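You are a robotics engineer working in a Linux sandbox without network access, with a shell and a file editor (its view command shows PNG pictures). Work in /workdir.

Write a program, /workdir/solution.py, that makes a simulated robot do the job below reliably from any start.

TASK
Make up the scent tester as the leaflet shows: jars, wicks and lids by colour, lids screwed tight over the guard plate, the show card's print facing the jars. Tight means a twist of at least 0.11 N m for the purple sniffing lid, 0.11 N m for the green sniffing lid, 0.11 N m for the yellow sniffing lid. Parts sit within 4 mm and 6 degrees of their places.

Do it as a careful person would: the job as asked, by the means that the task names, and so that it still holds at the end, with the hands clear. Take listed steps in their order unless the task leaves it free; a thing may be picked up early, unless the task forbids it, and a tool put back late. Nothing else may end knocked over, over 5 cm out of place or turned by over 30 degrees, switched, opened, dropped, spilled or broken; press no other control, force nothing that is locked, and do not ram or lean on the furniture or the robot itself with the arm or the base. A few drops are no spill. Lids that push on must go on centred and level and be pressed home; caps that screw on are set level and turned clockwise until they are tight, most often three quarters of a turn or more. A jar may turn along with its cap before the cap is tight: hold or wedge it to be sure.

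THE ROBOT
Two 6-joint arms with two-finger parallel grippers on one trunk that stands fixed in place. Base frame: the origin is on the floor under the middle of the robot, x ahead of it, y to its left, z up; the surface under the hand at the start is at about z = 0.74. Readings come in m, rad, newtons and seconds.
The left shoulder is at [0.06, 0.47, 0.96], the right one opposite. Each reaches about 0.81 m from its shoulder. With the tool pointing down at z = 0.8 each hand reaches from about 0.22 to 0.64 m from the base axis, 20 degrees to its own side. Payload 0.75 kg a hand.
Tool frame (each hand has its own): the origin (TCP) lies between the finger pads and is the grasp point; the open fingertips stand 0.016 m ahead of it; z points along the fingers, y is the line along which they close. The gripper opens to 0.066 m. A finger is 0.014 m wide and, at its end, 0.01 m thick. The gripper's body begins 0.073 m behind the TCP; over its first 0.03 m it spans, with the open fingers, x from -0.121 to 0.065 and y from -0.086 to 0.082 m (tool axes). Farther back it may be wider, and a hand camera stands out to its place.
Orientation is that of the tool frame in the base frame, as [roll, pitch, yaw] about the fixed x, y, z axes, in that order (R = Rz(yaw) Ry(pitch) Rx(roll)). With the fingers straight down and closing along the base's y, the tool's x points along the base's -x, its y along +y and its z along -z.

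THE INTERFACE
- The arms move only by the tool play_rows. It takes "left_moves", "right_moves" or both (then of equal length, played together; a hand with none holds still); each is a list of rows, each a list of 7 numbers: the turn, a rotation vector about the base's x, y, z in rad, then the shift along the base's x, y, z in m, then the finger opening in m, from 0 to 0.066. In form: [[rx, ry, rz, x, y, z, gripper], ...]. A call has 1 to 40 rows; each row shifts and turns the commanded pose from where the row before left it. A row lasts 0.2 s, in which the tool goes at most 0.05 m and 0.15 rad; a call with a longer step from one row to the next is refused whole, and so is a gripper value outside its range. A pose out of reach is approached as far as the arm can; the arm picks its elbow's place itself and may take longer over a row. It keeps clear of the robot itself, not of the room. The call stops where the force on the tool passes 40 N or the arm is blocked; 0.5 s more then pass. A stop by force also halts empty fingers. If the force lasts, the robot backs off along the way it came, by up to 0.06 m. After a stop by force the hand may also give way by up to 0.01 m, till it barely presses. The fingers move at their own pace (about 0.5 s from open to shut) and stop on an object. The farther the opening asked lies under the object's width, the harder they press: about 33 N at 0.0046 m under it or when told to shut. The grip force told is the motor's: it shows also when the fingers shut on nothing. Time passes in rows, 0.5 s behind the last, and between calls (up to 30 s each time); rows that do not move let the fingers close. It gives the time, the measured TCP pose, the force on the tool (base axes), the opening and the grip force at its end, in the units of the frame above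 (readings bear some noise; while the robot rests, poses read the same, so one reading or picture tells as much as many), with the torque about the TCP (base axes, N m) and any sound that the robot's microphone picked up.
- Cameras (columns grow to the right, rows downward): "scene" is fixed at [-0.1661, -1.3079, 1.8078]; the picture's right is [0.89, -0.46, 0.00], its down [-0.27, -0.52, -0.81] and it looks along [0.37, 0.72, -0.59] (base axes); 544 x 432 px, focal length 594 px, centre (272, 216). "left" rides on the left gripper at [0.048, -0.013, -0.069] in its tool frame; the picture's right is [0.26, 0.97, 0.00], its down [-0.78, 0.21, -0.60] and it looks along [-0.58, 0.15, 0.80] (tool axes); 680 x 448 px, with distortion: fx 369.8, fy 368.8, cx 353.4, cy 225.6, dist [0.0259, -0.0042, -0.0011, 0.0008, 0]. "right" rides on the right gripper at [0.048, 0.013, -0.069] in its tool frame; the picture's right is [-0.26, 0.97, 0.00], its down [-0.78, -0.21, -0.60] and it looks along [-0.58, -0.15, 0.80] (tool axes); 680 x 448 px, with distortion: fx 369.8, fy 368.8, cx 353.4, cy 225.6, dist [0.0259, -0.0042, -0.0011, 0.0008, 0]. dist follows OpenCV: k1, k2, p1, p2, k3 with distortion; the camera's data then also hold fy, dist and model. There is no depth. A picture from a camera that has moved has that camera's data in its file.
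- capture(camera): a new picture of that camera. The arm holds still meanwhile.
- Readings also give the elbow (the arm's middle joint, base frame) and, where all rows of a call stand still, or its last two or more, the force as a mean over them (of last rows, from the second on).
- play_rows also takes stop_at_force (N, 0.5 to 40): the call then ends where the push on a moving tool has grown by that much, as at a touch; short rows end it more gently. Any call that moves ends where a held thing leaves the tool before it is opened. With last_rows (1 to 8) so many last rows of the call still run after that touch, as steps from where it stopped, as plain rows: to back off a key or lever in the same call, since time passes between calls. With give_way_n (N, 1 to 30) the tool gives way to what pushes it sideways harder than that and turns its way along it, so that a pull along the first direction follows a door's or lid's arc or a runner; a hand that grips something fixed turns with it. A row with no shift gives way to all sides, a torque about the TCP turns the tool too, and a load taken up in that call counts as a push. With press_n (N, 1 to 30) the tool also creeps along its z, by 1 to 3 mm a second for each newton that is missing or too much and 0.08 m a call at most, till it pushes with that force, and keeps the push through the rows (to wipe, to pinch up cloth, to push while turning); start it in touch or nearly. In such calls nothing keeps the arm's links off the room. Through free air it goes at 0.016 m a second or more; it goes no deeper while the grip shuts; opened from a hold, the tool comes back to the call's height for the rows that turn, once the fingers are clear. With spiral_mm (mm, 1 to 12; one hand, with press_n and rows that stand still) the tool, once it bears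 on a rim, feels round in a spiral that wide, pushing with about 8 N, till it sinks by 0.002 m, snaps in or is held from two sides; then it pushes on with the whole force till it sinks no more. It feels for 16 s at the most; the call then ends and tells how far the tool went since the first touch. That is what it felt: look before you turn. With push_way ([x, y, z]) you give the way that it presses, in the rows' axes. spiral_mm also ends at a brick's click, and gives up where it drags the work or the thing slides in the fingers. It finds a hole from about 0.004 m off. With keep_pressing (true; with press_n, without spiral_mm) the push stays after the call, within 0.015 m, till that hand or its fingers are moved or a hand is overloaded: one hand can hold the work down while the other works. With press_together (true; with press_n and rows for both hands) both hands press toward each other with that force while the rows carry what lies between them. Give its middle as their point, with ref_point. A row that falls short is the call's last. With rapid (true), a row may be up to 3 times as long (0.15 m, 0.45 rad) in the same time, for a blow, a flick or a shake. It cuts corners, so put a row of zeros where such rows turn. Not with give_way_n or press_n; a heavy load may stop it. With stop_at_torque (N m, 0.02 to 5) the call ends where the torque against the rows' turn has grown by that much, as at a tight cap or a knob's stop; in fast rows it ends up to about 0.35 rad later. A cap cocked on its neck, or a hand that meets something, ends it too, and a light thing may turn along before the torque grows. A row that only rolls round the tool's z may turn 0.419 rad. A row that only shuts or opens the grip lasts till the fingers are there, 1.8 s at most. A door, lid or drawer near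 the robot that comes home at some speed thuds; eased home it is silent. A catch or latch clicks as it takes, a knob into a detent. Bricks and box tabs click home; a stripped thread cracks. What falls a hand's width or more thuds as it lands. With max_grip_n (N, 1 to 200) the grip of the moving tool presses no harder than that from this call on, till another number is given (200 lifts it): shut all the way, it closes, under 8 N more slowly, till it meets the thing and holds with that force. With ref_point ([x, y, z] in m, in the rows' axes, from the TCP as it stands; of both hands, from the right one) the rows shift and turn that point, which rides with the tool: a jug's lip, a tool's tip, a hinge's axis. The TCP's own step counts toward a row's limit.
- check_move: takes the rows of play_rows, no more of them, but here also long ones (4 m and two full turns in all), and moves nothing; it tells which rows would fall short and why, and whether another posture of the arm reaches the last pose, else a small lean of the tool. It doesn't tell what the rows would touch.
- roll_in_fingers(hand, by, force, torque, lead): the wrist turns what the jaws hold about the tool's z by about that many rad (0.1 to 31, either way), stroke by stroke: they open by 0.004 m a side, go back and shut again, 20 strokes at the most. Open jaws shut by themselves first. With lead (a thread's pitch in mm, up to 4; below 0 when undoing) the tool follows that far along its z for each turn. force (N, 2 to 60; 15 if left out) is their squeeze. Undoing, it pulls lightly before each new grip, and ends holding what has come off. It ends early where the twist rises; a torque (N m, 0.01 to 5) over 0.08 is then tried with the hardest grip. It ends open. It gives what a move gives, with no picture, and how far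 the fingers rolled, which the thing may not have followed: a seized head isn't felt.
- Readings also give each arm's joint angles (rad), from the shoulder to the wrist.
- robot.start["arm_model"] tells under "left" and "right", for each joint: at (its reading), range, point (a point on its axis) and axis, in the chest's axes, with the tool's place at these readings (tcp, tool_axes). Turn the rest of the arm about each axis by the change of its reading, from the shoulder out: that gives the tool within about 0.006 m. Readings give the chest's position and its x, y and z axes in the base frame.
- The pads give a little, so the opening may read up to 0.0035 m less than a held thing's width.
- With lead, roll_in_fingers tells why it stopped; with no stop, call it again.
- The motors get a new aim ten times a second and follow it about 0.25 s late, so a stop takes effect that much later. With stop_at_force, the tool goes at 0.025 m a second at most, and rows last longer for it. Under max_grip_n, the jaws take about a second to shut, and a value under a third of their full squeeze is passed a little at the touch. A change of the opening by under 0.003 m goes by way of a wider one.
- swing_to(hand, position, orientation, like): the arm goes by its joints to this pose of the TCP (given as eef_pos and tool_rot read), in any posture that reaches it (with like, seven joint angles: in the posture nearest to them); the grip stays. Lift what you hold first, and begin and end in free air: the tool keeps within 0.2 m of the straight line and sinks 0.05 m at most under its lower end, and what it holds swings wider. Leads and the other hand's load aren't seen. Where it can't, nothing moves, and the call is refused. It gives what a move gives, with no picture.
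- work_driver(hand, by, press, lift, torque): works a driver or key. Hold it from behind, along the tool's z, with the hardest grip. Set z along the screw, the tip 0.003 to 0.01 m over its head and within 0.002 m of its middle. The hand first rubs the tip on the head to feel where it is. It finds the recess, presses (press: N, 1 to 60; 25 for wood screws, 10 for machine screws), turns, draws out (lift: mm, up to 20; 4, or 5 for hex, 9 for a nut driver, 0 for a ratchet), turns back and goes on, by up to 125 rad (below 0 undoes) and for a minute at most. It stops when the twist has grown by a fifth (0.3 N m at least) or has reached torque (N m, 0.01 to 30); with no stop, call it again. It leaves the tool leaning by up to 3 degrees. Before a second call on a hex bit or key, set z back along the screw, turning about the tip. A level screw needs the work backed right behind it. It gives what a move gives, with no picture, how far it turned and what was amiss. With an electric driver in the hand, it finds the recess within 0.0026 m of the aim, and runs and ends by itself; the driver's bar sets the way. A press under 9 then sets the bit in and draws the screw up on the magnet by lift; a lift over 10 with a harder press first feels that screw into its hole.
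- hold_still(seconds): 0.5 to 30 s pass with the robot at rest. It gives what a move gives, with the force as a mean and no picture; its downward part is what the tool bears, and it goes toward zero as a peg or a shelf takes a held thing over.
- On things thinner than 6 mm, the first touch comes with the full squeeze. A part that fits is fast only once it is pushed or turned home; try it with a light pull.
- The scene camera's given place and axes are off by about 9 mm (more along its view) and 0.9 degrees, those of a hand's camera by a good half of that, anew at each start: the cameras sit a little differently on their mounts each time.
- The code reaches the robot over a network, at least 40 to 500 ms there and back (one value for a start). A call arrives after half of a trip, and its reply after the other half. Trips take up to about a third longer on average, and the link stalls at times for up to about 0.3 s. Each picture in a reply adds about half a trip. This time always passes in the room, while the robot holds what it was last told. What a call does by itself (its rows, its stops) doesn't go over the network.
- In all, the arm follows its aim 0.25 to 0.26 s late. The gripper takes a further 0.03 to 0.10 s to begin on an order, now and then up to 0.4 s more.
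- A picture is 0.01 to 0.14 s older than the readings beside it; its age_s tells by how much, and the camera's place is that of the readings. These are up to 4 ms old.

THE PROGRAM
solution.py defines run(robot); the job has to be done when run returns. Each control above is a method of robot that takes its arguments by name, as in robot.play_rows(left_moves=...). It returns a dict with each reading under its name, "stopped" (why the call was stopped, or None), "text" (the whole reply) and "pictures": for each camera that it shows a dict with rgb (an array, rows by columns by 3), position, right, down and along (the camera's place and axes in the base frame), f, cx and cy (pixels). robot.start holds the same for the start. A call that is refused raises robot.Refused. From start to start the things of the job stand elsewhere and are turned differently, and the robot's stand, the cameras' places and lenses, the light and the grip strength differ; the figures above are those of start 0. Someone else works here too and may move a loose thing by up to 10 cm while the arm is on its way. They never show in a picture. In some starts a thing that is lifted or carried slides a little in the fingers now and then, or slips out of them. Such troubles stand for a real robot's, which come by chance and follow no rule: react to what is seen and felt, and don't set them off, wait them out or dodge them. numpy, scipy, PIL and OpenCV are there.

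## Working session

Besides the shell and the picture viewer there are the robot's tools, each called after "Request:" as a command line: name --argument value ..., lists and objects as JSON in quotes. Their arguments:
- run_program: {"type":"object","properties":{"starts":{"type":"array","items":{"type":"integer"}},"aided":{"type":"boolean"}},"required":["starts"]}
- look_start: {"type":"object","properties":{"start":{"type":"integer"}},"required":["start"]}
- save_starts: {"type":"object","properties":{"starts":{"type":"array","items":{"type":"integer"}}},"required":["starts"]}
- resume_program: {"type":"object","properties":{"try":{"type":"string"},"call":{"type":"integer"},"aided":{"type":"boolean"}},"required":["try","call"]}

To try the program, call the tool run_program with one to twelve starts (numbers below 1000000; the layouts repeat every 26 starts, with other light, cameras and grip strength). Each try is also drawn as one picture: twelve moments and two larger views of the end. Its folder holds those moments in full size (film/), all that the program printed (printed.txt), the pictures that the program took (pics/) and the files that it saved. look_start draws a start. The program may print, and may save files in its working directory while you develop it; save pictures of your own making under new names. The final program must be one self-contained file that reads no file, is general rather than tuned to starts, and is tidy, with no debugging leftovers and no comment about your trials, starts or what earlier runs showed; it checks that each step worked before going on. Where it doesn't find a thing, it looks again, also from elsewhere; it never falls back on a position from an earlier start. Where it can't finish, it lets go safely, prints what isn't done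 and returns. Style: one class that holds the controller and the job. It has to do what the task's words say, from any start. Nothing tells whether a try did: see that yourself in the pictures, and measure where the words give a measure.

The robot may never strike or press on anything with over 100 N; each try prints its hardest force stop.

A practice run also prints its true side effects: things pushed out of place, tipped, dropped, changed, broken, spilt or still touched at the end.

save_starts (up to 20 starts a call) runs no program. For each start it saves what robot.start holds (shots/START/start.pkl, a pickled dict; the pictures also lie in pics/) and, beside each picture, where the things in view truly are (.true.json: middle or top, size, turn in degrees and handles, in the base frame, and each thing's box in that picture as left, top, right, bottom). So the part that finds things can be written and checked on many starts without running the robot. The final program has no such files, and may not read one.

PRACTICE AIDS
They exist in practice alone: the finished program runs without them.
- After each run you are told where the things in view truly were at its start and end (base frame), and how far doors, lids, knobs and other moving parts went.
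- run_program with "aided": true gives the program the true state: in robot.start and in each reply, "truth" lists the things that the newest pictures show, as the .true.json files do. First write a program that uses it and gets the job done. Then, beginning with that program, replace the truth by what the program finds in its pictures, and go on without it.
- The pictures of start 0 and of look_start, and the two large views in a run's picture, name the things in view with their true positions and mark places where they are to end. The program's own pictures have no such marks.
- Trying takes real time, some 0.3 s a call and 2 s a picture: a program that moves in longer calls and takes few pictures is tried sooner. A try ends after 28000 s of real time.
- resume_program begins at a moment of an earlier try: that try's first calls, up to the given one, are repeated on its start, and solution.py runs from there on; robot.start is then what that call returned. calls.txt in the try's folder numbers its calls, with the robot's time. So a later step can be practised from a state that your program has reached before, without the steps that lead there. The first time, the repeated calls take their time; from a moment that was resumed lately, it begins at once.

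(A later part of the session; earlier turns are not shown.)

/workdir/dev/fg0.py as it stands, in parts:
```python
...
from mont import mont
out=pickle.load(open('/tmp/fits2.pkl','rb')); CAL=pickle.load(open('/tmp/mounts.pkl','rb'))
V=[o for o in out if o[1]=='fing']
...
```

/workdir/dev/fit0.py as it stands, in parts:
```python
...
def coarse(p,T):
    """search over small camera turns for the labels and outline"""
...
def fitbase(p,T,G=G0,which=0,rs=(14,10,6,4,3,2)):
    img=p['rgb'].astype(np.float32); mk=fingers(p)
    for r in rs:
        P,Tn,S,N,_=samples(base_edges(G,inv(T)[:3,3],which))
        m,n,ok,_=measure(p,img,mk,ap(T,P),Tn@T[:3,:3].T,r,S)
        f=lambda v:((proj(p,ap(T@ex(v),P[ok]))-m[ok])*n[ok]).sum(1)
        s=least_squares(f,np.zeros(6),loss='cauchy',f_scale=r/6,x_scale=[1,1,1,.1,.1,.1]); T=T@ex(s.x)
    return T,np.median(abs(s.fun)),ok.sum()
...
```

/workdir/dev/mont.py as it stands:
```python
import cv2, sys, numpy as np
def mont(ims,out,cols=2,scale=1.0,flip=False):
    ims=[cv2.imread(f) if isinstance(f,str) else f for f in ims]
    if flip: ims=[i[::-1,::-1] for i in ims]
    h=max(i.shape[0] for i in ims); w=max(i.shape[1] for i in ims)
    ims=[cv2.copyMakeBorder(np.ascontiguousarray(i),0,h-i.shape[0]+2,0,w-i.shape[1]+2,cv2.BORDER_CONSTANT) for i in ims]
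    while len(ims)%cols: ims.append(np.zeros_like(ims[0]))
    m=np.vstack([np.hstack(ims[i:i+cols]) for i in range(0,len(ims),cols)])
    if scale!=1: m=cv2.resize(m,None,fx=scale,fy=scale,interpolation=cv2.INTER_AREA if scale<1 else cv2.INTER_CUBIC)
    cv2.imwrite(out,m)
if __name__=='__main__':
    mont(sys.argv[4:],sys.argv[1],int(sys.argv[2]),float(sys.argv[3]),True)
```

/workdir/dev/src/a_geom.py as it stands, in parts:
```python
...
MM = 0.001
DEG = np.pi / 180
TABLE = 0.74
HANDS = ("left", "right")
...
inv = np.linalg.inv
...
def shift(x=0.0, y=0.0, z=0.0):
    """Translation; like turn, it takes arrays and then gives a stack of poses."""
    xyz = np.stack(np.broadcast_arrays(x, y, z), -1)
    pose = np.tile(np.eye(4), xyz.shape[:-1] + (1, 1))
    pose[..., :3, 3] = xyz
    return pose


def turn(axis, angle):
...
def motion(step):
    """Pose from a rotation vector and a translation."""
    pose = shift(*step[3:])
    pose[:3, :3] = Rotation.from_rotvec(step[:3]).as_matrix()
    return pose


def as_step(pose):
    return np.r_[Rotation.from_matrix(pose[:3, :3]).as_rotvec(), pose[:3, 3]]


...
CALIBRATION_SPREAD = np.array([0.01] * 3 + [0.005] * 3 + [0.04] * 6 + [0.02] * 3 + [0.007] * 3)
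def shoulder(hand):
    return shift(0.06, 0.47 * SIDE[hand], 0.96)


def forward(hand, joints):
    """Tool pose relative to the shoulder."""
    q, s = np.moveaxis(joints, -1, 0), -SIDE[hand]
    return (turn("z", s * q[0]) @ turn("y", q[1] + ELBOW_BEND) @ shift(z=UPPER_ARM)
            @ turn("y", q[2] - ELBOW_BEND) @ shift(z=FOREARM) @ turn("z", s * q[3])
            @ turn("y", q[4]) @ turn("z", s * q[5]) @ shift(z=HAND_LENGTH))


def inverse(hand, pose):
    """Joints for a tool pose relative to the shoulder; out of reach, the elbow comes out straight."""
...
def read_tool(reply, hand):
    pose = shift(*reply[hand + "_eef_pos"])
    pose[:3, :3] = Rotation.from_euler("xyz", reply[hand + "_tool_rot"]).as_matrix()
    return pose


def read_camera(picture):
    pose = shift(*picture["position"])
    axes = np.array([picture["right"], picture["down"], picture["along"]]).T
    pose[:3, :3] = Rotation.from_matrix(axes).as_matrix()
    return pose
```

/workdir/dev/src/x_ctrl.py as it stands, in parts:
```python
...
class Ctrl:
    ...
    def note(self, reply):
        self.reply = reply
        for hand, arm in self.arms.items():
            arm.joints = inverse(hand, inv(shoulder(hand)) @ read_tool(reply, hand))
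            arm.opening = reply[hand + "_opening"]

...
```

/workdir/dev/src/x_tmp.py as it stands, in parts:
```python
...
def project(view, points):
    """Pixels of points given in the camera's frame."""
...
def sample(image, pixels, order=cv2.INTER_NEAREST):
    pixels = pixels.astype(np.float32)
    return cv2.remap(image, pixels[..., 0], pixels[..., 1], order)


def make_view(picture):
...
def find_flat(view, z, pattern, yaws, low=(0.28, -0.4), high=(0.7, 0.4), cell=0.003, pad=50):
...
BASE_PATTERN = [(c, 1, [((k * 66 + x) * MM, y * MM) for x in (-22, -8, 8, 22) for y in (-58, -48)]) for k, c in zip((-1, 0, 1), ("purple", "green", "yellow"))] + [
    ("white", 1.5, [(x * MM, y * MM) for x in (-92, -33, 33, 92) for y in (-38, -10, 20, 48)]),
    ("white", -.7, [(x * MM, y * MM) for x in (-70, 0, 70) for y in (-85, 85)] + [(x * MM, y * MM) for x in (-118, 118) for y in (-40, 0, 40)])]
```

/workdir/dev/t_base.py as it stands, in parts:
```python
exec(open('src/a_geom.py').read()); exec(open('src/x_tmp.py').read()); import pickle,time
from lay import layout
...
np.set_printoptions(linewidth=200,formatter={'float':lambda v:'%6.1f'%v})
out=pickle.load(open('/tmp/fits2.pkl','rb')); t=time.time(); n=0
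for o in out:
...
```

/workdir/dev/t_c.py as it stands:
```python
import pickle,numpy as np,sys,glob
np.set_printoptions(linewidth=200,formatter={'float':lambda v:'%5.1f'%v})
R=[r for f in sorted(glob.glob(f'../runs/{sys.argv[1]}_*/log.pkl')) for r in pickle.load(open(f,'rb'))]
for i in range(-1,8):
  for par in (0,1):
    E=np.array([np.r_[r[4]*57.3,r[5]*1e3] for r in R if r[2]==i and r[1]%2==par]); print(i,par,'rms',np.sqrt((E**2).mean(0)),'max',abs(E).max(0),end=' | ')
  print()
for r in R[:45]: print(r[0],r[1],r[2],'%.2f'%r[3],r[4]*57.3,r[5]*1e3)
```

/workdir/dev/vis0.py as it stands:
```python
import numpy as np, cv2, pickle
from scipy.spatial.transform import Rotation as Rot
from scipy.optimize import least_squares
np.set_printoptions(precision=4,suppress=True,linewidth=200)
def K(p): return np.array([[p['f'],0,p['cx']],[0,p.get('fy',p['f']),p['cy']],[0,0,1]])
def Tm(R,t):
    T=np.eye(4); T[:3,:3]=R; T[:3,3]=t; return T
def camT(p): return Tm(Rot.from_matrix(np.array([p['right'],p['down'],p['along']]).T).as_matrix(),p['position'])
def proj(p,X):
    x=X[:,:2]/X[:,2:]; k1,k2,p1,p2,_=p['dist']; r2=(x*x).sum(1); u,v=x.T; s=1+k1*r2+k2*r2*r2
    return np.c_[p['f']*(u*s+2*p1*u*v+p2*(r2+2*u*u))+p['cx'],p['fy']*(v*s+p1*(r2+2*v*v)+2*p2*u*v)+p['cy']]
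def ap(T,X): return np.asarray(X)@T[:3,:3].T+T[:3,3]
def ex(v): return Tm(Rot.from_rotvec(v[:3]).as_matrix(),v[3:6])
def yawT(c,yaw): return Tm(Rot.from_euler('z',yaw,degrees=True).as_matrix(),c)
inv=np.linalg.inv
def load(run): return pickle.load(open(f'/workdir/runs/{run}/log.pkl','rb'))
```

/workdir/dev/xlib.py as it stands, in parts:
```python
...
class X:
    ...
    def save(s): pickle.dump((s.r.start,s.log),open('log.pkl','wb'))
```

Request:
run_program --starts '[0,3,9,12,14,17,20,23]' --aided true

```text
start 0: the program ran to its end; ended at 292 s after 143 calls; force stops 0; side effects: none; picture: runs/009_start0/film.png
truly, at the start (base frame, m): tester base middle [0.45, -0.097, 0.754], turned -103.0 degrees; purple scent jar middle [0.62, 0.035, 0.77], turned 151.0 degrees; purple scent wick middle [0.658, 0.201, 0.762], turned -153.0 degrees; green scent jar middle [0.417, 0.098, 0.77], turned 68.0 degrees; green scent wick middle [0.693, 0.093, 0.762], turned -21.0 degrees; yellow scent jar middle [0.499, 0.128, 0.77], turned 97.0 degrees; yellow scent wick middle [0.486, 0.188, 0.762], turned 163.0 degrees; guard plate middle [0.623, -0.122, 0.747], turned -72.0 degrees; teal show card middle [0.625, -0.375, 0.801], turned -106.0 degrees; purple sniffing lid middle [0.481, -0.365, 0.748], turned 87.0 degrees; green sniffing lid middle [0.472, -0.256, 0.748], turned 76.0 degrees; yellow sniffing lid middle [0.366, -0.322, 0.748], turned 116.0 degrees; small left-foot grey bear slipper middle [0.387, 0.361, 0.773], turned -88.0 degrees; purple size ticket middle [0.541, 0.355, 0.767], turned -90.0 degrees; grey size ticket middle [0.577, 0.355, 0.767], turned -90.0 degrees; small right-foot purple rabbit slipper middle [0.387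, 0.458, 0.768], turned 85.0 degrees
truly, at the end (base frame, m): tester base middle [0.45, -0.097, 0.754], turned -103.0 degrees; purple scent jar middle [0.62, 0.035, 0.77], turned 151.0 degrees; purple scent wick middle [0.658, 0.201, 0.762], turned -153.0 degrees; green scent jar middle [0.417, 0.098, 0.77], turned 68.0 degrees; green scent wick middle [0.693, 0.093, 0.762], turned -21.0 degrees; yellow scent jar middle [0.499, 0.128, 0.77], turned 97.0 degrees; yellow scent wick middle [0.486, 0.188, 0.762], turned 163.0 degrees; guard plate middle [0.623, -0.122, 0.747], turned -72.0 degrees; teal show card middle [0.625, -0.375, 0.801], turned -106.0 degrees; purple sniffing lid middle [0.481, -0.365, 0.748], turned 87.0 degrees; green sniffing lid middle [0.472, -0.256, 0.748], turned 76.0 degrees; yellow sniffing lid middle [0.366, -0.322, 0.748], turned 116.0 degrees; small left-foot grey bear slipper middle [0.387, 0.361, 0.773], turned -88.0 degrees; purple size ticket middle [0.541, 0.355, 0.767], turned -90.0 degrees; grey size ticket middle [0.577, 0.355, 0.767], turned -90.0 degrees; ticket holder middle [0.595, 0.355, 0.75], turned -90.0 degrees
0.013298044651859464 [321.1 -133.4 986.6]
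0.733778410642066 [454.2 -182.3 994.9]
0.013298044651859464 [321.1 -133.4 986.6]
0.733778410642066 [454.2 -182.3 994.9]
0.013298044651859464 [321.1 -133.4 986.6]
0.733778410642066 [454.2 -182.3 994.9]
0.013298044651859464 [321.1 -133.4 986.6]
0.733778410642066 [454.2 -182.3 994.9]

start 3: the program ran to its end; ended at 222 s after 116 calls; force stops 0; side effects: none; picture: runs/009_start3/film.png
truly, at the start (base frame, m): tester base middle [0.435, -0.055, 0.754], turned 44.0 degrees; purple scent jar middle [0.56, 0.102, 0.77], turned -172.0 degrees; purple scent wick middle [0.627, 0.119, 0.762], turned 113.0 degrees; green scent jar middle [0.457, 0.204, 0.77], turned -38.0 degrees; green scent wick middle [0.685, 0.121, 0.762], turned 148.0 degrees; yellow scent jar middle [0.445, 0.121, 0.77], turned 160.0 degrees; yellow scent wick middle [0.512, 0.181, 0.762], turned 80.0 degrees; guard plate middle [0.65, -0.077, 0.747], turned -102.0 degrees; teal show card middle [0.637, -0.31, 0.801], turned -90.0 degrees; purple sniffing lid middle [0.352, -0.273, 0.748], turned 137.0 degrees; green sniffing lid middle [0.564, -0.243, 0.748], turned -38.0 degrees; yellow sniffing lid middle [0.47, -0.256, 0.748], turned 170.0 degrees; small left-foot grey bear slipper middle [0.387, 0.411, 0.773], turned -88.0 degrees; grey size ticket middle [0.577, 0.405, 0.767], turned -90.0 degrees; small right-foot purple rabbit slipper middle [0.388, 0.508, 0.768], turned 85.0 degrees; pink size ticket middle [0.613, 0.405, 0.767], turned -90.0 degrees
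truly, at the end (base frame, m): tester base middle [0.435, -0.055, 0.754], turned 44.0 degrees; purple scent jar middle [0.56, 0.102, 0.77], turned -172.0 degrees; purple scent wick middle [0.627, 0.119, 0.762], turned 113.0 degrees; green scent jar middle [0.457, 0.204, 0.77], turned -38.0 degrees; green scent wick middle [0.685, 0.121, 0.762], turned 148.0 degrees; yellow scent jar middle [0.445, 0.121, 0.77], turned 160.0 degrees; yellow scent wick middle [0.512, 0.181, 0.762], turned 80.0 degrees; guard plate middle [0.65, -0.077, 0.747], turned -102.0 degrees; teal show card middle [0.637, -0.31, 0.801], turned -90.0 degrees; purple sniffing lid middle [0.352, -0.273, 0.748], turned 137.0 degrees; green sniffing lid middle [0.564, -0.243, 0.748], turned -38.0 degrees; yellow sniffing lid middle [0.47, -0.256, 0.748], turned 170.0 degrees; small left-foot grey bear slipper middle [0.387, 0.411, 0.773], turned -88.0 degrees; small right-foot purple rabbit slipper middle [0.388, 0.508, 0.768], turned 85.0 degrees; purple size ticket middle [0.541, 0.405, 0.767], turned -90.0 degrees; deep shelf board middle [0.396, -0.688, 0.753], turned -90.0 degrees

start 9: the program ran to its end; ended at 205 s after 118 calls; force stops 0; side effects: none; picture: runs/009_start9/film.png
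truly, at the start (base frame, m): tester base middle [0.463, -0.105, 0.754], turned -87.0 degrees; purple scent jar middle [0.657, 0.143, 0.77], turned 114.0 degrees; purple scent wick middle [0.447, 0.181, 0.762], turned -66.0 degrees; green scent jar middle [0.391, 0.062, 0.77], turned -133.0 degrees; green scent wick middle [0.538, 0.133, 0.762], turned 50.0 degrees; yellow scent jar middle [0.478, 0.072, 0.77], turned -104.0 degrees; yellow scent wick middle [0.333, 0.186, 0.762], turned 117.0 degrees; guard plate middle [0.626, -0.019, 0.747], turned 100.0 degrees; teal show card middle [0.626, -0.229, 0.801], turned -77.0 degrees; purple sniffing lid middle [0.428, -0.255, 0.748], turned 22.0 degrees; green sniffing lid middle [0.509, -0.322, 0.748], turned -39.0 degrees; yellow sniffing lid middle [0.352, -0.172, 0.748], turned -100.0 degrees; card holder middle [0.627, -0.229, 0.752], turned -77.0 degrees
truly, at the end (base frame, m): tester base middle [0.463, -0.105, 0.754], turned -87.0 degrees; purple scent jar middle [0.657, 0.143, 0.77], turned 114.0 degrees; purple scent wick middle [0.447, 0.181, 0.762], turned -66.0 degrees; green scent jar middle [0.391, 0.062, 0.77], turned -133.0 degrees; green scent wick middle [0.538, 0.133, 0.762], turned 50.0 degrees; yellow scent jar middle [0.478, 0.072, 0.77], turned -104.0 degrees; yellow scent wick middle [0.333, 0.186, 0.762], turned 117.0 degrees; guard plate middle [0.626, -0.019, 0.747], turned 100.0 degrees; teal show card middle [0.626, -0.229, 0.801], turned -77.0 degrees; purple sniffing lid middle [0.428, -0.255, 0.748], turned 22.0 degrees; green sniffing lid middle [0.509, -0.322, 0.748], turned -39.0 degrees; yellow sniffing lid middle [0.352, -0.172, 0.748], turned -100.0 degrees; small left-foot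 grey bear slipper middle [0.387, 0.411, 0.773], turned -88.0 degrees; small right-foot purple rabbit slipper middle [0.387, 0.508, 0.768], turned 85.0 degrees; deep shelf board middle [0.397, -0.688, 0.753], turned -90.0 degrees; ticket holder middle [0.595, 0.405, 0.75], turned -90.0 degrees

start 12: the program ran to its end; ended at 190 s after 118 calls; force stops 0; side effects: none; picture: runs/009_start12/film.png
truly, at the start (base frame, m): tester base middle [0.48, -0.02, 0.754], turned -90.0 degrees; purple scent jar middle [0.622, 0.124, 0.77], turned -18.0 degrees; purple scent wick middle [0.565, 0.198, 0.762], turned -21.0 degrees; green scent jar middle [0.372, 0.12, 0.77], turned -150.0 degrees; green scent wick middle [0.546, 0.25, 0.762], turned -68.0 degrees; yellow scent jar middle [0.504, 0.166, 0.77], turned 167.0 degrees; yellow scent wick middle [0.392, 0.206, 0.762], turned -21.0 degrees; guard plate middle [0.615, -0.016, 0.747], turned -80.0 degrees; teal show card middle [0.588, -0.24, 0.801], turned -78.0 degrees; purple sniffing lid middle [0.46, -0.261, 0.748], turned 29.0 degrees; green sniffing lid middle [0.464, -0.175, 0.748], turned 110.0 degrees; yellow sniffing lid middle [0.381, -0.253, 0.748], turned 148.0 degrees; card holder middle [0.589, -0.24, 0.752], turned -78.0 degrees; small left-foot grey bear slipper middle [0.387, 0.461, 0.773], turned -88.0 degrees
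truly, at the end (base frame, m): tester base middle [0.48, -0.02, 0.754], turned -90.0 degrees; purple scent jar middle [0.622, 0.124, 0.77], turned -18.0 degrees; purple scent wick middle [0.565, 0.198, 0.762], turned -21.0 degrees; green scent jar middle [0.372, 0.12, 0.77], turned -150.0 degrees; green scent wick middle [0.546, 0.25, 0.762], turned -68.0 degrees; yellow scent jar middle [0.461, 0.226, 0.771], turned 171.0 degrees; yellow scent wick middle [0.392, 0.206, 0.762], turned -21.0 degrees; guard plate middle [0.615, -0.016, 0.747], turned -80.0 degrees; teal show card middle [0.588, -0.24, 0.801], turned -78.0 degrees; purple sniffing lid middle [0.46, -0.261, 0.748], turned 29.0 degrees; green sniffing lid middle [0.464, -0.175, 0.748], turned 110.0 degrees; yellow sniffing lid middle [0.381, -0.253, 0.748], turned 148.0 degrees; small left-foot grey bear slipper middle [0.387, 0.461, 0.773], turned -88.0 degrees; small right-foot purple rabbit slipper middle [0.387, 0.558, 0.768], turned 85.0 degrees; deep shelf board middle [0.396, -0.638, 0.753], turned -90.0 degrees; purple size ticket middle [0.541, 0.455, 0.767], turned -90.0 degrees

start 14: the program ran to its end; ended at 180 s after 118 calls; force stops 0; side effects: none; picture: runs/009_start14/film.png
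truly, at the start (base frame, m): tester base middle [0.481, -0.157, 0.754], turned 86.0 degrees; purple scent jar middle [0.542, 0.008, 0.77], turned 94.0 degrees; purple scent wick middle [0.405, 0.083, 0.762], turned 64.0 degrees; green scent jar middle [0.407, 0.018, 0.77], turned 136.0 degrees; green scent wick middle [0.637, 0.149, 0.762], turned -100.0 degrees; yellow scent jar middle [0.56, 0.09, 0.77], turned -76.0 degrees; yellow scent wick middle [0.531, 0.183, 0.762], turned 17.0 degrees; guard plate middle [0.63, -0.087, 0.747], turned -82.0 degrees; teal show card middle [0.64, -0.344, 0.801], turned -77.0 degrees; purple sniffing lid middle [0.411, -0.356, 0.748], turned 24.0 degrees; green sniffing lid middle [0.525, -0.342, 0.748], turned 32.0 degrees; yellow sniffing lid middle [0.361, -0.254, 0.748], turned -24.0 degrees; long carton tray middle [0.387, 0.7, 0.753], turned -90.0 degrees; small right-foot purple rabbit slipper middle [0.388, 0.458, 0.768], turned 85.0 degrees; card holder middle [0.641, -0.343, 0.752], turned -77.0 degrees; small left-foot grey bear slipper middle [0.387, 0.361, 0.773], turned -88.0 degrees
truly, at the end (base frame, m): tester base middle [0.481, -0.157, 0.754], turned 86.0 degrees; purple scent jar middle [0.542, 0.008, 0.77], turned 94.0 degrees; purple scent wick middle [0.405, 0.083, 0.762], turned 64.0 degrees; green scent jar middle [0.407, 0.018, 0.77], turned 136.0 degrees; green scent wick middle [0.637, 0.149, 0.762], turned -100.0 degrees; yellow scent jar middle [0.56, 0.09, 0.77], turned -76.0 degrees; yellow scent wick middle [0.531, 0.183, 0.762], turned 17.0 degrees; guard plate middle [0.63, -0.087, 0.747], turned -82.0 degrees; teal show card middle [0.64, -0.344, 0.801], turned -77.0 degrees;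 purple sniffing lid middle [0.411, -0.356, 0.748], turned 24.0 degrees; green sniffing lid middle [0.525, -0.342, 0.748], turned 32.0 degrees; yellow sniffing lid middle [0.361, -0.254, 0.748], turned -24.0 degrees; small right-foot purple rabbit slipper middle [0.388, 0.458, 0.768], turned 85.0 degrees; small left-foot grey bear slipper middle [0.387, 0.361, 0.773], turned -88.0 degrees; purple size ticket middle [0.541, 0.355, 0.767], turned -90.0 degrees; long carton tray middle [0.387, 0.7, 0.753], turned -90.0 degrees

start 17: the program ran to its end; ended at 165 s after 116 calls; force stops 0; side effects: none; picture: runs/009_start17/film.png
truly, at the start (base frame, m): tester base middle [0.454, -0.048, 0.754], turned 3.0 degrees; purple scent jar middle [0.722, 0.148, 0.77], turned 27.0 degrees; purple scent wick middle [0.387, 0.225, 0.762], turned 100.0 degrees; green scent jar middle [0.473, 0.075, 0.77], turned 125.0 degrees; green scent wick middle [0.642, 0.192, 0.762], turned -117.0 degrees; yellow scent jar middle [0.446, 0.164, 0.77], turned -8.0 degrees; yellow scent wick middle [0.532, 0.177, 0.762], turned 78.0 degrees; guard plate middle [0.617, -0.012, 0.747], turned -87.0 degrees; teal show card middle [0.618, -0.23, 0.801], turned -88.0 degrees; purple sniffing lid middle [0.387, -0.295, 0.748], turned -1.0 degrees; green sniffing lid middle [0.511, -0.241, 0.748], turned 50.0 degrees; yellow sniffing lid middle [0.355, -0.224, 0.748], turned 14.0 degrees; card holder middle [0.619, -0.23, 0.752], turned -88.0 degrees; small left-foot grey bear slipper middle [0.387, 0.461, 0.773], turned -88.0 degrees
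truly, at the end (base frame, m): tester base middle [0.454, -0.048, 0.754], turned 3.0 degrees; purple scent jar middle [0.722, 0.148, 0.77], turned 27.0 degrees; green scent jar middle [0.473, 0.075, 0.77], turned 125.0 degrees; green scent wick middle [0.642, 0.192, 0.762], turned -117.0 degrees; yellow scent jar middle [0.446, 0.164, 0.77], turned -8.0 degrees; yellow scent wick middle [0.532, 0.177, 0.762], turned 78.0 degrees; guard plate middle [0.617, -0.012, 0.747], turned -87.0 degrees; teal show card middle [0.618, -0.23, 0.801], turned -88.0 degrees; purple sniffing lid middle [0.387, -0.295, 0.748], turned -1.0 degrees; green sniffing lid middle [0.511, -0.241, 0.748], turned 50.0 degrees; yellow sniffing lid middle [0.355, -0.224, 0.748], turned 14.0 degrees; small left-foot grey bear slipper middle [0.387, 0.461, 0.773], turned -88.0 degrees; small right-foot purple rabbit slipper middle [0.388, 0.558, 0.768], turned 85.0 degrees; deep shelf board middle [0.396, -0.638, 0.753], turned -90.0 degrees; purple size ticket middle [0.541, 0.455, 0.767], turned -90.0 degrees; grey size ticket middle [0.577, 0.455, 0.767], turned -90.0 degrees

start 20: the program ran to its end; ended at 175 s after 118 calls; force stops 0; side effects: none; picture: runs/009_start20/film.png
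truly, at the start (base frame, m): tester base middle [0.471, -0.078, 0.754], turned -93.0 degrees; purple scent jar middle [0.567, 0.152, 0.77], turned -77.0 degrees; purple scent wick middle [0.456, 0.196, 0.762], turned -168.0 degrees; green scent jar middle [0.478, 0.084, 0.77], turned 45.0 degrees; green scent wick middle [0.594, 0.043, 0.762], turned 175.0 degrees; yellow scent jar middle [0.56, 0.091, 0.77], turned 173.0 degrees; yellow scent wick middle [0.363, 0.041, 0.762], turned -21.0 degrees; guard plate middle [0.616, -0.085, 0.747], turned 104.0 degrees; teal show card middle [0.582, -0.401, 0.801], turned -112.0 degrees; purple sniffing lid middle [0.42, -0.261, 0.748], turned -180.0 degrees; green sniffing lid middle [0.549, -0.235, 0.748], turned 8.0 degrees; yellow sniffing lid middle [0.345, -0.097, 0.748], turned -110.0 degrees; card holder middle [0.583, -0.401, 0.752], turned -112.0 degrees; small left-foot grey bear slipper middle [0.387, 0.361, 0.773], turned -88.0 degrees; purple size ticket middle [0.541, 0.355, 0.767], turned -90.0 degrees; grey size ticket middle [0.577, 0.355, 0.767], turned -90.0 degrees
truly, at the end (base frame, m): tester base middle [0.471, -0.078, 0.754], turned -93.0 degrees; purple scent jar middle [0.567, 0.152, 0.77], turned -77.0 degrees; purple scent wick middle [0.456, 0.196, 0.762], turned -168.0 degrees; green scent jar middle [0.478, 0.084, 0.77], turned 45.0 degrees; green scent wick middle [0.594, 0.043, 0.762], turned 175.0 degrees; yellow scent jar middle [0.56, 0.091, 0.77], turned 173.0 degrees; yellow scent wick middle [0.363, 0.041, 0.762], turned -21.0 degrees; guard plate middle [0.616, -0.085, 0.747], turned 104.0 degrees; teal show card middle [0.582, -0.401, 0.801], turned -112.0 degrees; purple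 sniffing lid middle [0.42, -0.261, 0.748], turned -180.0 degrees; green sniffing lid middle [0.549, -0.235, 0.748], turned 8.0 degrees; yellow sniffing lid middle [0.345, -0.097, 0.748], turned -110.0 degrees; card holder middle [0.583, -0.401, 0.752], turned -112.0 degrees; deep shelf board middle [0.396, -0.738, 0.753], turned -90.0 degrees

start 23: the program ran to its end; ended at 165 s after 118 calls; force stops 0; side effects: none; picture: runs/009_start23/film.png
truly, at the start (base frame, m): tester base middle [0.437, -0.039, 0.754], turned -94.0 degrees; purple scent jar middle [0.611, 0.263, 0.77], turned -41.0 degrees; purple scent wick middle [0.434, 0.26, 0.762], turned -18.0 degrees; green scent jar middle [0.452, 0.152, 0.77], turned -103.0 degrees; green scent wick middle [0.67, 0.174, 0.762], turned -168.0 degrees; yellow scent jar middle [0.597, 0.09, 0.77], turned -74.0 degrees; yellow scent wick middle [0.521, 0.124, 0.762], turned 14.0 degrees; guard plate middle [0.651, -0.054, 0.747], turned 70.0 degrees; teal show card middle [0.577, -0.262, 0.801], turned -85.0 degrees; purple sniffing lid middle [0.481, -0.313, 0.748], turned 154.0 degrees; green sniffing lid middle [0.466, -0.191, 0.748], turned 66.0 degrees; yellow sniffing lid middle [0.39, -0.256, 0.748], turned 144.0 degrees; card holder middle [0.578, -0.261, 0.752], turned -85.0 degrees
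truly, at the end (base frame, m): tester base middle [0.437, -0.039, 0.754], turned -94.0 degrees; purple scent jar middle [0.611, 0.263, 0.77], turned -41.0 degrees; purple scent wick middle [0.434, 0.26, 0.762], turned -18.0 degrees; green scent jar middle [0.452, 0.152, 0.77], turned -103.0 degrees; green scent wick middle [0.67, 0.174, 0.762], turned -168.0 degrees; yellow scent jar middle [0.597, 0.09, 0.77], turned -74.0 degrees; yellow scent wick middle [0.521, 0.124, 0.762], turned 14.0 degrees; guard plate middle [0.651, -0.054, 0.747], turned 70.0 degrees; teal show card middle [0.577, -0.262, 0.801], turned -85.0 degrees; purple sniffing lid middle [0.481, -0.313, 0.748], turned 154.0 degrees; green sniffing lid middle [0.466, -0.191, 0.748], turned 66.0 degrees; yellow sniffing lid middle [0.39, -0.256, 0.748], turned 144.0 degrees; small left-foot grey bear slipper middle [0.387, 0.461, 0.773], turned -88.0 degrees; small right-foot purple rabbit slipper middle [0.388, 0.558, 0.768], turned 85.0 degrees; deep shelf board middle [0.396, -0.638, 0.753], turned -90.0 degrees; purple size ticket middle [0.541, 0.455, 0.767], turned -90.0 degrees
```

```bash
cd /workdir/dev; python t_c.py 009 | head -9; python - <<'E'
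import pickle,numpy as np
from mont import mont
st,log=pickle.load(open('../runs/009_start0/views.pkl','rb'))
mont([(255*(l[2]['rgb'][...,::-1]/255.)**.55).astype(np.uint8) for l in log if l[0]=='hand'],'/tmp/m3.png',3,.75,True)
E
```

```text
-1 0 rms [  0.6   0.5   0.5   1.8   1.6   3.4] max [  1.7   1.3   1.3   3.6   4.7   9.3] | -1 1 rms [  0.4   0.6   0.3   2.0   1.4   2.9] max [  0.9   1.2   0.7   3.9   2.6   5.5] | 
0 0 rms [  0.2   0.5   0.2   1.1   0.6   2.7] max [  0.8   0.9   0.4   3.5   1.2   8.3] | 0 1 rms [  0.1   0.4   0.3   1.1   1.3   1.2] max [  0.3   0.6   0.7   1.9   3.3   2.4] | 
1 0 rms [  0.2   0.3   0.2   0.9   0.6   1.7] max [  0.3   0.8   0.3   2.4   1.0   4.7] | 1 1 rms [  0.1   0.4   0.2   1.0   0.6   1.5] max [  0.4   1.1   0.3   2.4   1.1   4.3] | 
2 0 rms [  0.1   0.3   0.2   0.9   0.6   1.5] max [  0.4   0.8   0.4   2.0   1.4   3.7] | 2 1 rms [  0.1   0.3   0.2   1.1   0.5   0.8] max [  0.3   0.6   0.4   2.0   1.0   1.6] | 
3 0 rms [  0.2   0.3   0.2   1.0   0.6   1.7] max [  0.4   0.9   0.5   3.1   1.4   4.1] | 3 1 rms [  0.1   0.2   0.2   0.6   0.5   1.0] max [  0.3   0.4   0.4   1.2   1.2   2.0] | 
4 0 rms [  0.1   0.3   0.1   1.3   0.5   1.7] max [  0.4   1.1   0.3   3.8   1.3   4.9] | 4 1 rms [  0.2   0.2   0.1   0.6   0.6   0.9] max [  0.3   0.5   0.3   1.3   1.3   2.2] | 
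5 0 rms [  0.2   0.3   0.2   0.8   0.5   1.6] max [  0.4   0.9   0.4   1.6   1.1   3.2] | 5 1 rms [  0.2   0.3   0.1   0.8   0.5   1.2] max [  0.3   0.8   0.4   1.6   1.0   2.5] | 
6 0 rms [  0.1   0.2   0.2   0.9   0.6   1.6] max [  0.4   0.5   0.5   2.6   1.3   4.7] | 6 1 rms [  0.1   0.2   0.1   0.7   0.5   1.3] max [  0.3   0.5   0.3   1.2   1.4   2.2] | 
7 0 rms [  0.1   0.3   0.1   1.1   0.5   1.2] max [  0.3   0.9   0.3   2.7   1.3   3.0] | 7 1 rms [  0.1   0.3   0.2   0.7   0.4   1.0] max [  0.2   0.8   0.3   1.6   0.7   1.7] | 
```

View /tmp/m3.png

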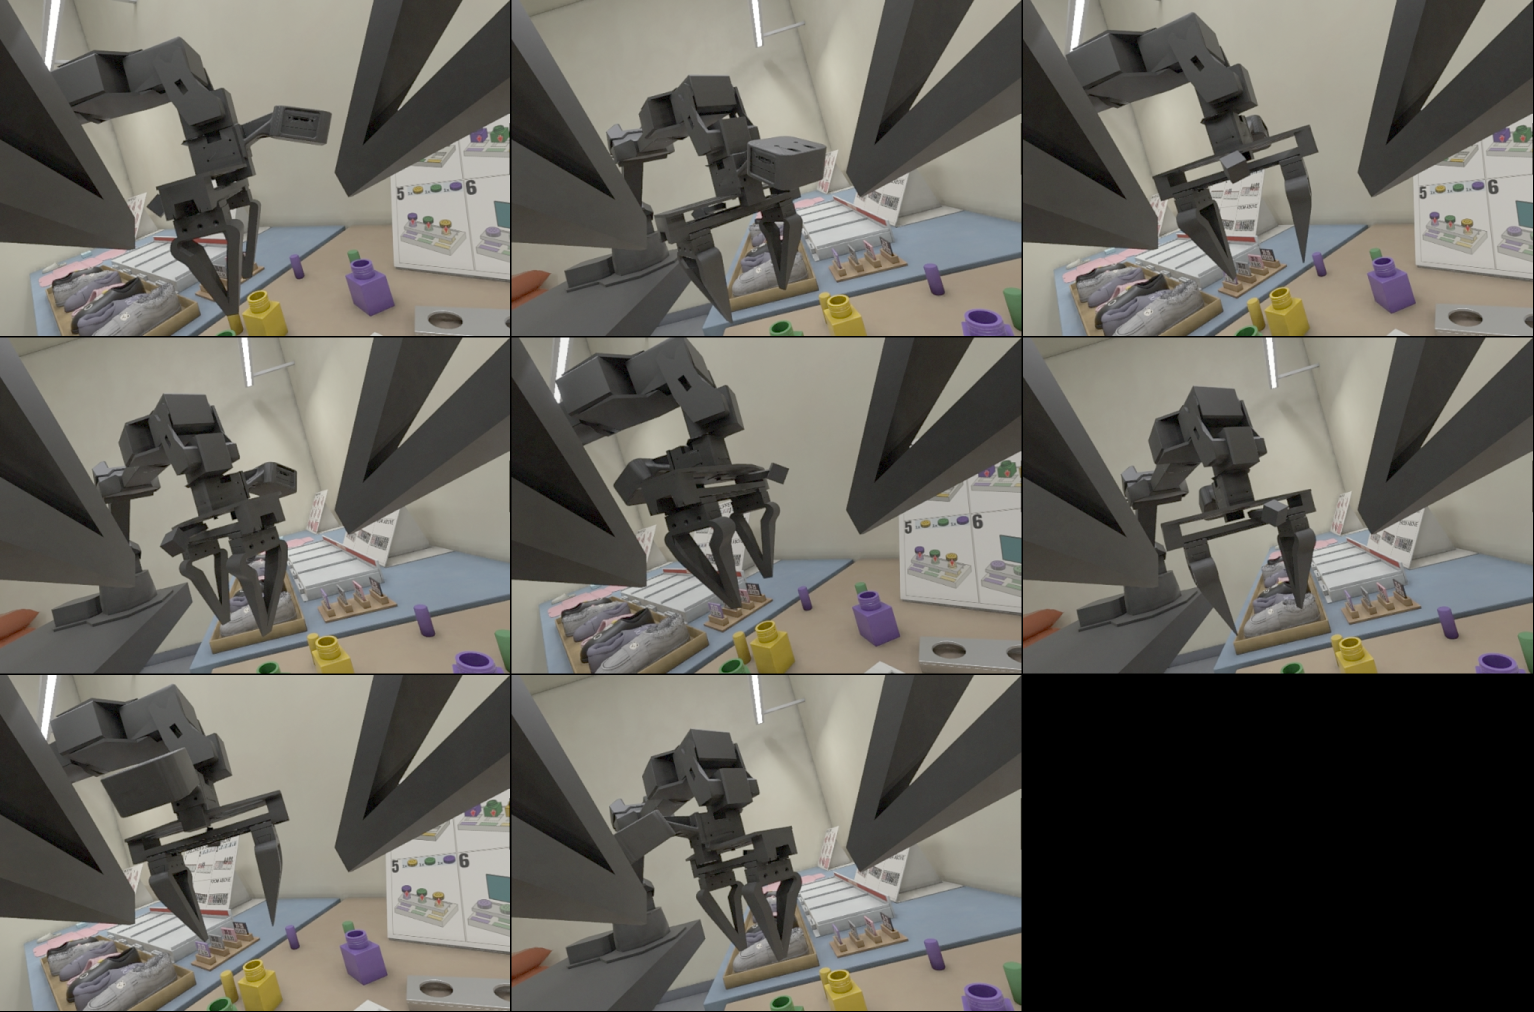

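```bash
cd /workdir/dev; cat > cal2.py <<'E'
exec(open('src/a_geom.py').read()); exec(open('src/x_tmp.py').read()); import pickle,time,glob
import fit0
G=dict(fit0.G0,lc=-.053,pc=-.010,fz=.0117,pi=.0206,pz=.0258,sh=.00305,sl=.082,sz=.0264)
np.set_printoptions(linewidth=200,formatter={'float':lambda v:'%6.2f'%v})
OUT={}
for f in sorted(glob.glob('../runs/009_*/views.pkl')):
    st,log=pickle.load(open(f,'rb')); tb=log[0][4]['tester base']; B=shift(*tb['centre'][:2],TABLE)@turn('z',tb['yaw']*DEG); M={}; obs=[]
    for h in HANDS:
        Ms=np.array([as_step(inv(read_tool(l[3],h))@read_camera(l[2])) for l in log if l[1]==h]); M[h]=motion(np.median(Ms,0)); sd=Ms.std(0)*1e3
    for tag,h,p,r,_ in log:
        if tag!='base': continue
        v=make_view(p); s,B0=find_flat(v,TABLE+.028,BASE_PATTERN,np.arange(0,360,5)*DEG); p=dict(p,cx=p['cx']-.5,cy=p['cy']-.5)
        T,e,k=fit0.fitbase(p,fit0.coarse(p,inv(v.camera)@B0),G,0); T,e,k=fit0.fitbase(p,T,G,1,(3,2,2)); obs.append((h,inverse(h,inv(shoulder(h))@v.read@inv(M[h])),T,e,k,s))
    def cam(h,x,q): return shoulder(h)@motion(x[12:])@forward(h,q+x[6:12])@M[h]@motion(x[:6])
    def res(x,raw=False):
        r=np.array([as_step(inv(B@motion([0,0,x[2],x[0],x[1],0]))@cam(h,x[3:].reshape(2,18)[HANDS.index(h)],q)@T) for h,q,T,*_ in obs])
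        return r*np.r_[[57.3]*3,[1e3]*3] if raw else np.r_[(r/np.r_[[.002]*3,[.0003]*3]).ravel(),x[:3]/[.0003,.0003,.005],x[3:]/np.tile(CALIBRATION_SPREAD,2)]
    s=least_squares(res,np.zeros(39),x_scale=.01,loss='soft_l1'); r=res(s.x,True); X=s.x[3:].reshape(2,18)
    print(f[8:20],'M sd',sd,'rms',np.sqrt((r**2).mean(0)),'max',abs(r).max(0),'e',max(o[3] for o in obs).round(2),min(o[4] for o in obs))
    V=[]
    for tag,h,p,rd,tr in log:
        x=X[HANDS.index(h)]; C=cam(h,x,inverse(h,inv(shoulder(h))@read_camera(p)@inv(M[h])))
        tools={g:cam(g,X[HANDS.index(g)],inverse(g,inv(shoulder(g))@read_tool(rd,g)))@inv(M[g]@motion(X[HANDS.index(g)][:6])) for g in HANDS}
        V.append(dict(tag=tag,hand=h,pic=p,camera=C,tools=tools,truth=tr,mount=M[h]@motion(x[:6]),open={g:rd[g+'_opening'] for g in HANDS}))
    OUT[int(f.split('start')[1].split('/')[0])]=(B@motion([0,0,s.x[2],s.x[0],s.x[1],0]),V)
pickle.dump(OUT,open('cal009.pkl','wb'))
E
time python cal2.py
```

```text
009_start0/v M sd [  1.20   1.21   0.68   0.53   0.29   0.40] rms [  1.17   0.34   0.35   0.58   0.35   1.18] max [  4.37   1.27   1.32   2.13   1.08   4.40] e 0.47 350
009_start12/ M sd [  1.26   0.75   0.69   0.43   0.58   0.32] rms [  5.14   2.82  44.09  41.12  22.91   0.27] max [ 18.59  10.49 164.97 153.83  85.67   0.84] e 0.44 141
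009_start14/ M sd [  0.45   1.64   0.78   0.54   0.53   0.24] rms [  0.14   0.87   0.16   7.15   0.79   3.53] max [  0.35   3.25   0.56  26.74   2.82  13.20] e 0.22 314
009_start17/ M sd [  0.79   0.85   0.41   0.58   0.44   0.30] rms [  0.04   0.02   0.02   0.09   0.07   0.12] max [  0.06   0.04   0.04   0.14   0.14   0.27] e 0.1 325
009_start20/ M sd [  0.99   1.24   0.63   0.36   0.57   0.27] rms [  0.03   0.01   0.02   0.11   0.11   0.20] max [  0.04   0.04   0.04   0.28   0.23   0.51] e 0.09 373
009_start23/ M sd [  0.62   1.00   0.71   0.57   0.41   0.27] rms [  0.03   0.01   0.02   0.08   0.14   0.12] max [  0.05   0.03   0.04   0.18   0.23   0.30] e 0.13 366
009_start3/v M sd [  0.67   0.58   0.51   0.33   0.51   0.30] rms [  0.06   0.02   0.03   0.14   0.15   0.15] max [  0.18   0.05   0.05   0.30   0.29   0.30] e 0.12 444
009_start9/v M sd [  0.77   0.60   0.48   0.69   0.43   0.35] rms [  0.03   0.02   0.02   0.11   0.09   0.14] max [  0.07   0.03   0.04   0.17   0.15   0.27] e 0.12 396
real	4m14.149s
user	3m49.789s
sys	0m12.330s
```

```bash
cd /workdir/dev; cat > t_m.py <<'E'
exec(open('src/a_geom.py').read()); import pickle,glob
np.set_printoptions(linewidth=200,formatter={'float':lambda v:'%6.2f'%v})
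for f in sorted(glob.glob('../runs/009_*/views.pkl'))[:5]:
    st,log=pickle.load(open(f,'rb'))
    for h in HANDS:
        P=[(read_tool(l[3],h),read_camera(l[2])) for l in log if l[1]==h]; M=inv(P[0][0])@P[0][1]
        def fn(x): return np.ravel([as_step(inv(shift(*(t[:3,3]+x[3:6]))@motion(np.r_[x[:3],0,0,0])@shift(*-t[:3,3])@t@M@motion(x[6:]))@c) for t,c in P])
        s=least_squares(fn,np.zeros(12)); print(h,'rms',1e3*np.sqrt((s.fun.reshape(-1,6)**2).mean(0)),'bias',s.x[:6]*1e3,'M',1e3*as_step(M@motion(s.x[6:])))
E
python t_m.py
```

```text
left rms [  0.54   0.79   0.53   0.14   0.16   0.13] bias [  1.23   0.70   0.36  -0.44  -0.90   0.11] M [-543.22 -418.47 1264.51  47.78 -12.49 -69.39]
right rms [  0.69   0.58   0.42   0.12   0.24   0.12] bias [  1.09   1.09  -0.54   0.41  -0.76   0.08] M [-448.52 -582.25 1758.83  47.80  12.65 -69.41]
left rms [  0.63   0.70   0.59   0.13   0.14   0.13] bias [ -1.08  -1.65   0.37  -0.53   0.81   0.16] M [-543.72 -418.78 1264.30  47.78 -12.74 -69.64]
right rms [  0.58   0.62   0.59   0.16   0.16   0.13] bias [ -0.70  -1.26  -0.15  -1.04  -0.05   0.25] M [-448.57 -582.26 1758.83  47.77  12.72 -69.28]
left rms [  0.50   0.61   0.38   0.12   0.16   0.13] bias [ -1.33   0.68   1.06  -0.44   0.66  -0.01] M [-544.06 -419.08 1264.76  47.82 -12.58 -69.57]
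right rms [  0.57   0.45   0.65   0.20   0.12   0.12] bias [ -1.77   0.36   0.53  -1.01   0.08   0.06] M [-448.42 -582.52 1759.79  47.76  12.62 -69.36]
left rms [  0.59   0.68   0.46   0.14   0.14   0.18] bias [ -0.42  -0.10   0.13   0.71   0.64   0.25] M [-543.81 -418.64 1264.17  49.50 -13.11 -68.09]
right rms [  0.62   0.41   0.47   0.09   0.15   0.10] bias [ -0.75   0.22   0.95  -0.16   0.93   0.22] M [-448.32 -582.52 1759.89  47.86  12.60 -69.24]
left rms [  0.65   0.67   0.35   0.16   0.15   0.15] bias [  1.41   0.31   1.75   0.79  -0.44   0.31] M [-543.69 -418.83 1264.51  47.79 -12.63 -69.36]
right rms [  0.42   0.59   0.43   0.16   0.13   0.17] bias [  1.16  -0.11   1.82   0.88   0.26  -0.01] M [-447.98 -582.16 1759.34  47.65  12.69 -69.54]
```

```bash
cd /workdir/dev; cat > carve.py <<'E'
exec(open('src/a_geom.py').read()); exec(open('src/x_tmp.py').read()); import pickle
OUT=pickle.load(open('cal009.pkl','rb')); V=[v for v in OUT[0][1] if v['tag']=='hand']
xs,ys,zs=np.arange(-130,80,1.5),np.arange(-100,100,1.5),np.arange(-230,25,1.5)
keep=np.ones((len(xs),len(ys),len(zs)),bool)
for v in V:
    w=make_view(v['pic']); g=cv2.GaussianBlur(w.rgb,(0,0),.7).astype(int); free=((g.max(2)>95)|((g.max(2)-g.min(2)>22))).astype(np.uint8); T=inv(v['camera'])@v['tools']['left']
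    for i,x in enumerate(xs):
        P=np.stack([np.full((len(ys),len(zs)),x),*np.meshgrid(ys,zs,indexing='ij')],-1)*MM
        keep[i]&=sample(free,project(w,P@T[:3,:3].T+T[:3,3]))==0
def show(m,a,b):
    im=cv2.resize((255-160*m.T).astype(np.uint8),None,fx=4.5,fy=4.5,interpolation=0); im=cv2.cvtColor(im,cv2.COLOR_GRAY2BGR)
    for k in range(-240,101,20):
        u=int((k-a[0])*3+2); v=int((k-b[0])*3+2); cv2.line(im,(u,0),(u,2000),(255,180,180) if k else (0,0,255)); cv2.line(im,(0,v),(2000,v),(255,180,180) if k else (0,0,255)); cv2.putText(im,str(k),(u+2,12),0,.4,(0,0,200)); cv2.putText(im,str(k),(2,v-2),0,.4,(0,0,200))
    return im
from mont import mont
mont([show(keep.any(1),xs,zs),show(keep.any(0),ys,zs)],'/tmp/m4.png',2,1)
E
python carve.py
```

```text
(no output)
```

View /tmp/m4.png

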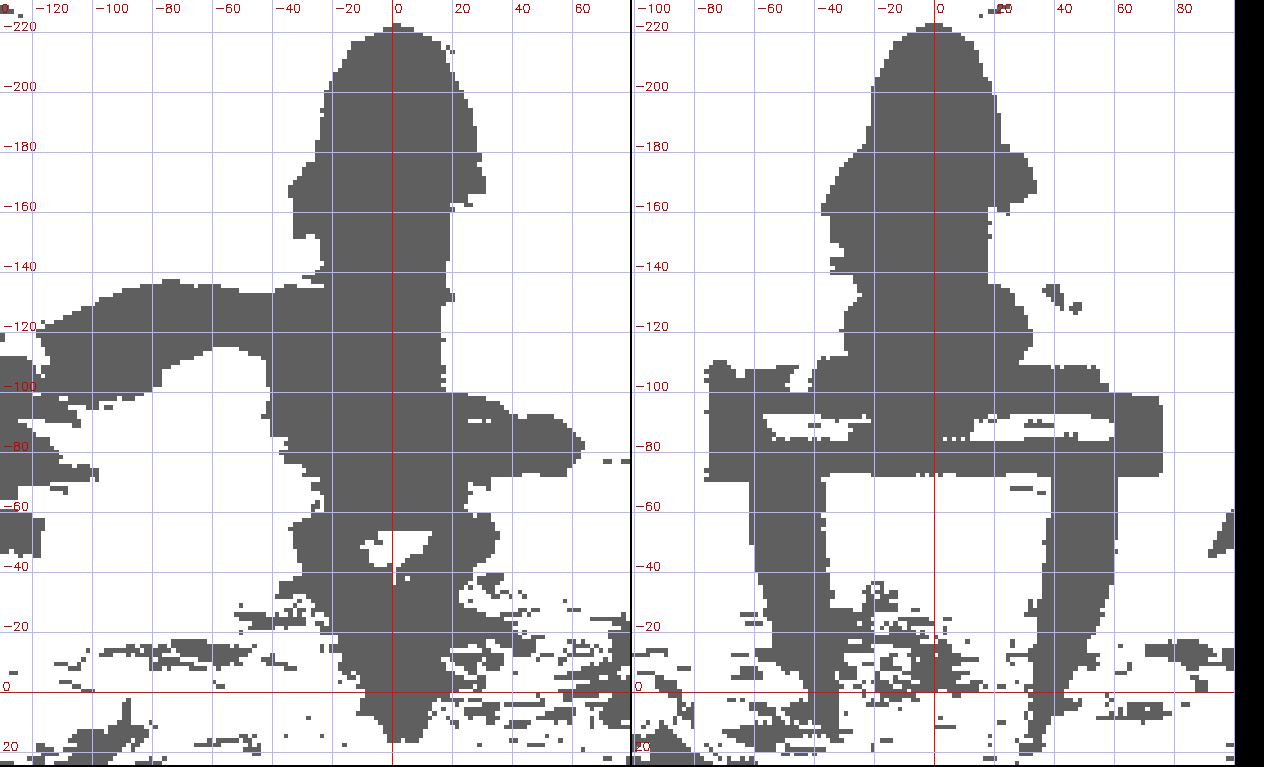

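```bash
cd /workdir/dev; cat > carve2.py <<'E'
exec(open('src/a_geom.py').read()); exec(open('src/x_tmp.py').read()); import pickle
out=pickle.load(open('/tmp/fits2.pkl','rb')); CAL=pickle.load(open('/tmp/mounts.pkl','rb'))
V=[o for o in out if o[1]=='fing']
xs,ys,zs=np.arange(-40,40,.5),np.arange(-4,32,.5),np.arange(-72,22,.5)
votes=np.zeros((len(xs),len(ys),len(zs)),np.uint8)
for o in V:
    w=make_view(o[3]); g=cv2.GaussianBlur(w.rgb,(0,0),.7).astype(int); free=((g.max(2)>75)|((g.max(2)-g.min(2)>22))).astype(np.uint8); T=inv(CAL[o[0],o[2]]); op=o[4][3][o[2]+'_opening']*500
    for sg in (1,-1):
      for i,x in enumerate(xs):
        P=np.stack([np.full((len(ys),len(zs)),x),*np.meshgrid(sg*(ys+op),zs,indexing='ij')],-1)*MM
        votes[i]+=sample(free,project(w,P@T[:3,:3].T+T[:3,3]))
keep=votes<4; np.save('/tmp/keep.npy',keep)
def show(m,a,b):
    im=cv2.cvtColor(cv2.resize((255-160*m.T).astype(np.uint8),None,fx=4,fy=4,interpolation=0),cv2.COLOR_GRAY2BGR)
    for k in range(-240,101,10):
        u=int((k-a[0])*8+2); v=int((k-b[0])*8+2); cv2.line(im,(u,0),(u,2000),(255,180,180) if k else (0,0,255)); cv2.line(im,(0,v),(2000,v),(255,180,180) if k else (0,0,255)); cv2.putText(im,str(k),(u+2,12),0,.4,(0,0,200)); cv2.putText(im,str(k),(2,v-2),0,.4,(0,0,200))
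    return im
cv2.imwrite('/tmp/m5.png',np.hstack([show(keep[:,14],xs,zs),show(keep[86],ys,zs),show(keep[100],ys,zs),show(keep[120],ys,zs)]))
E
python carve2.py
```

```text
(no output)
```

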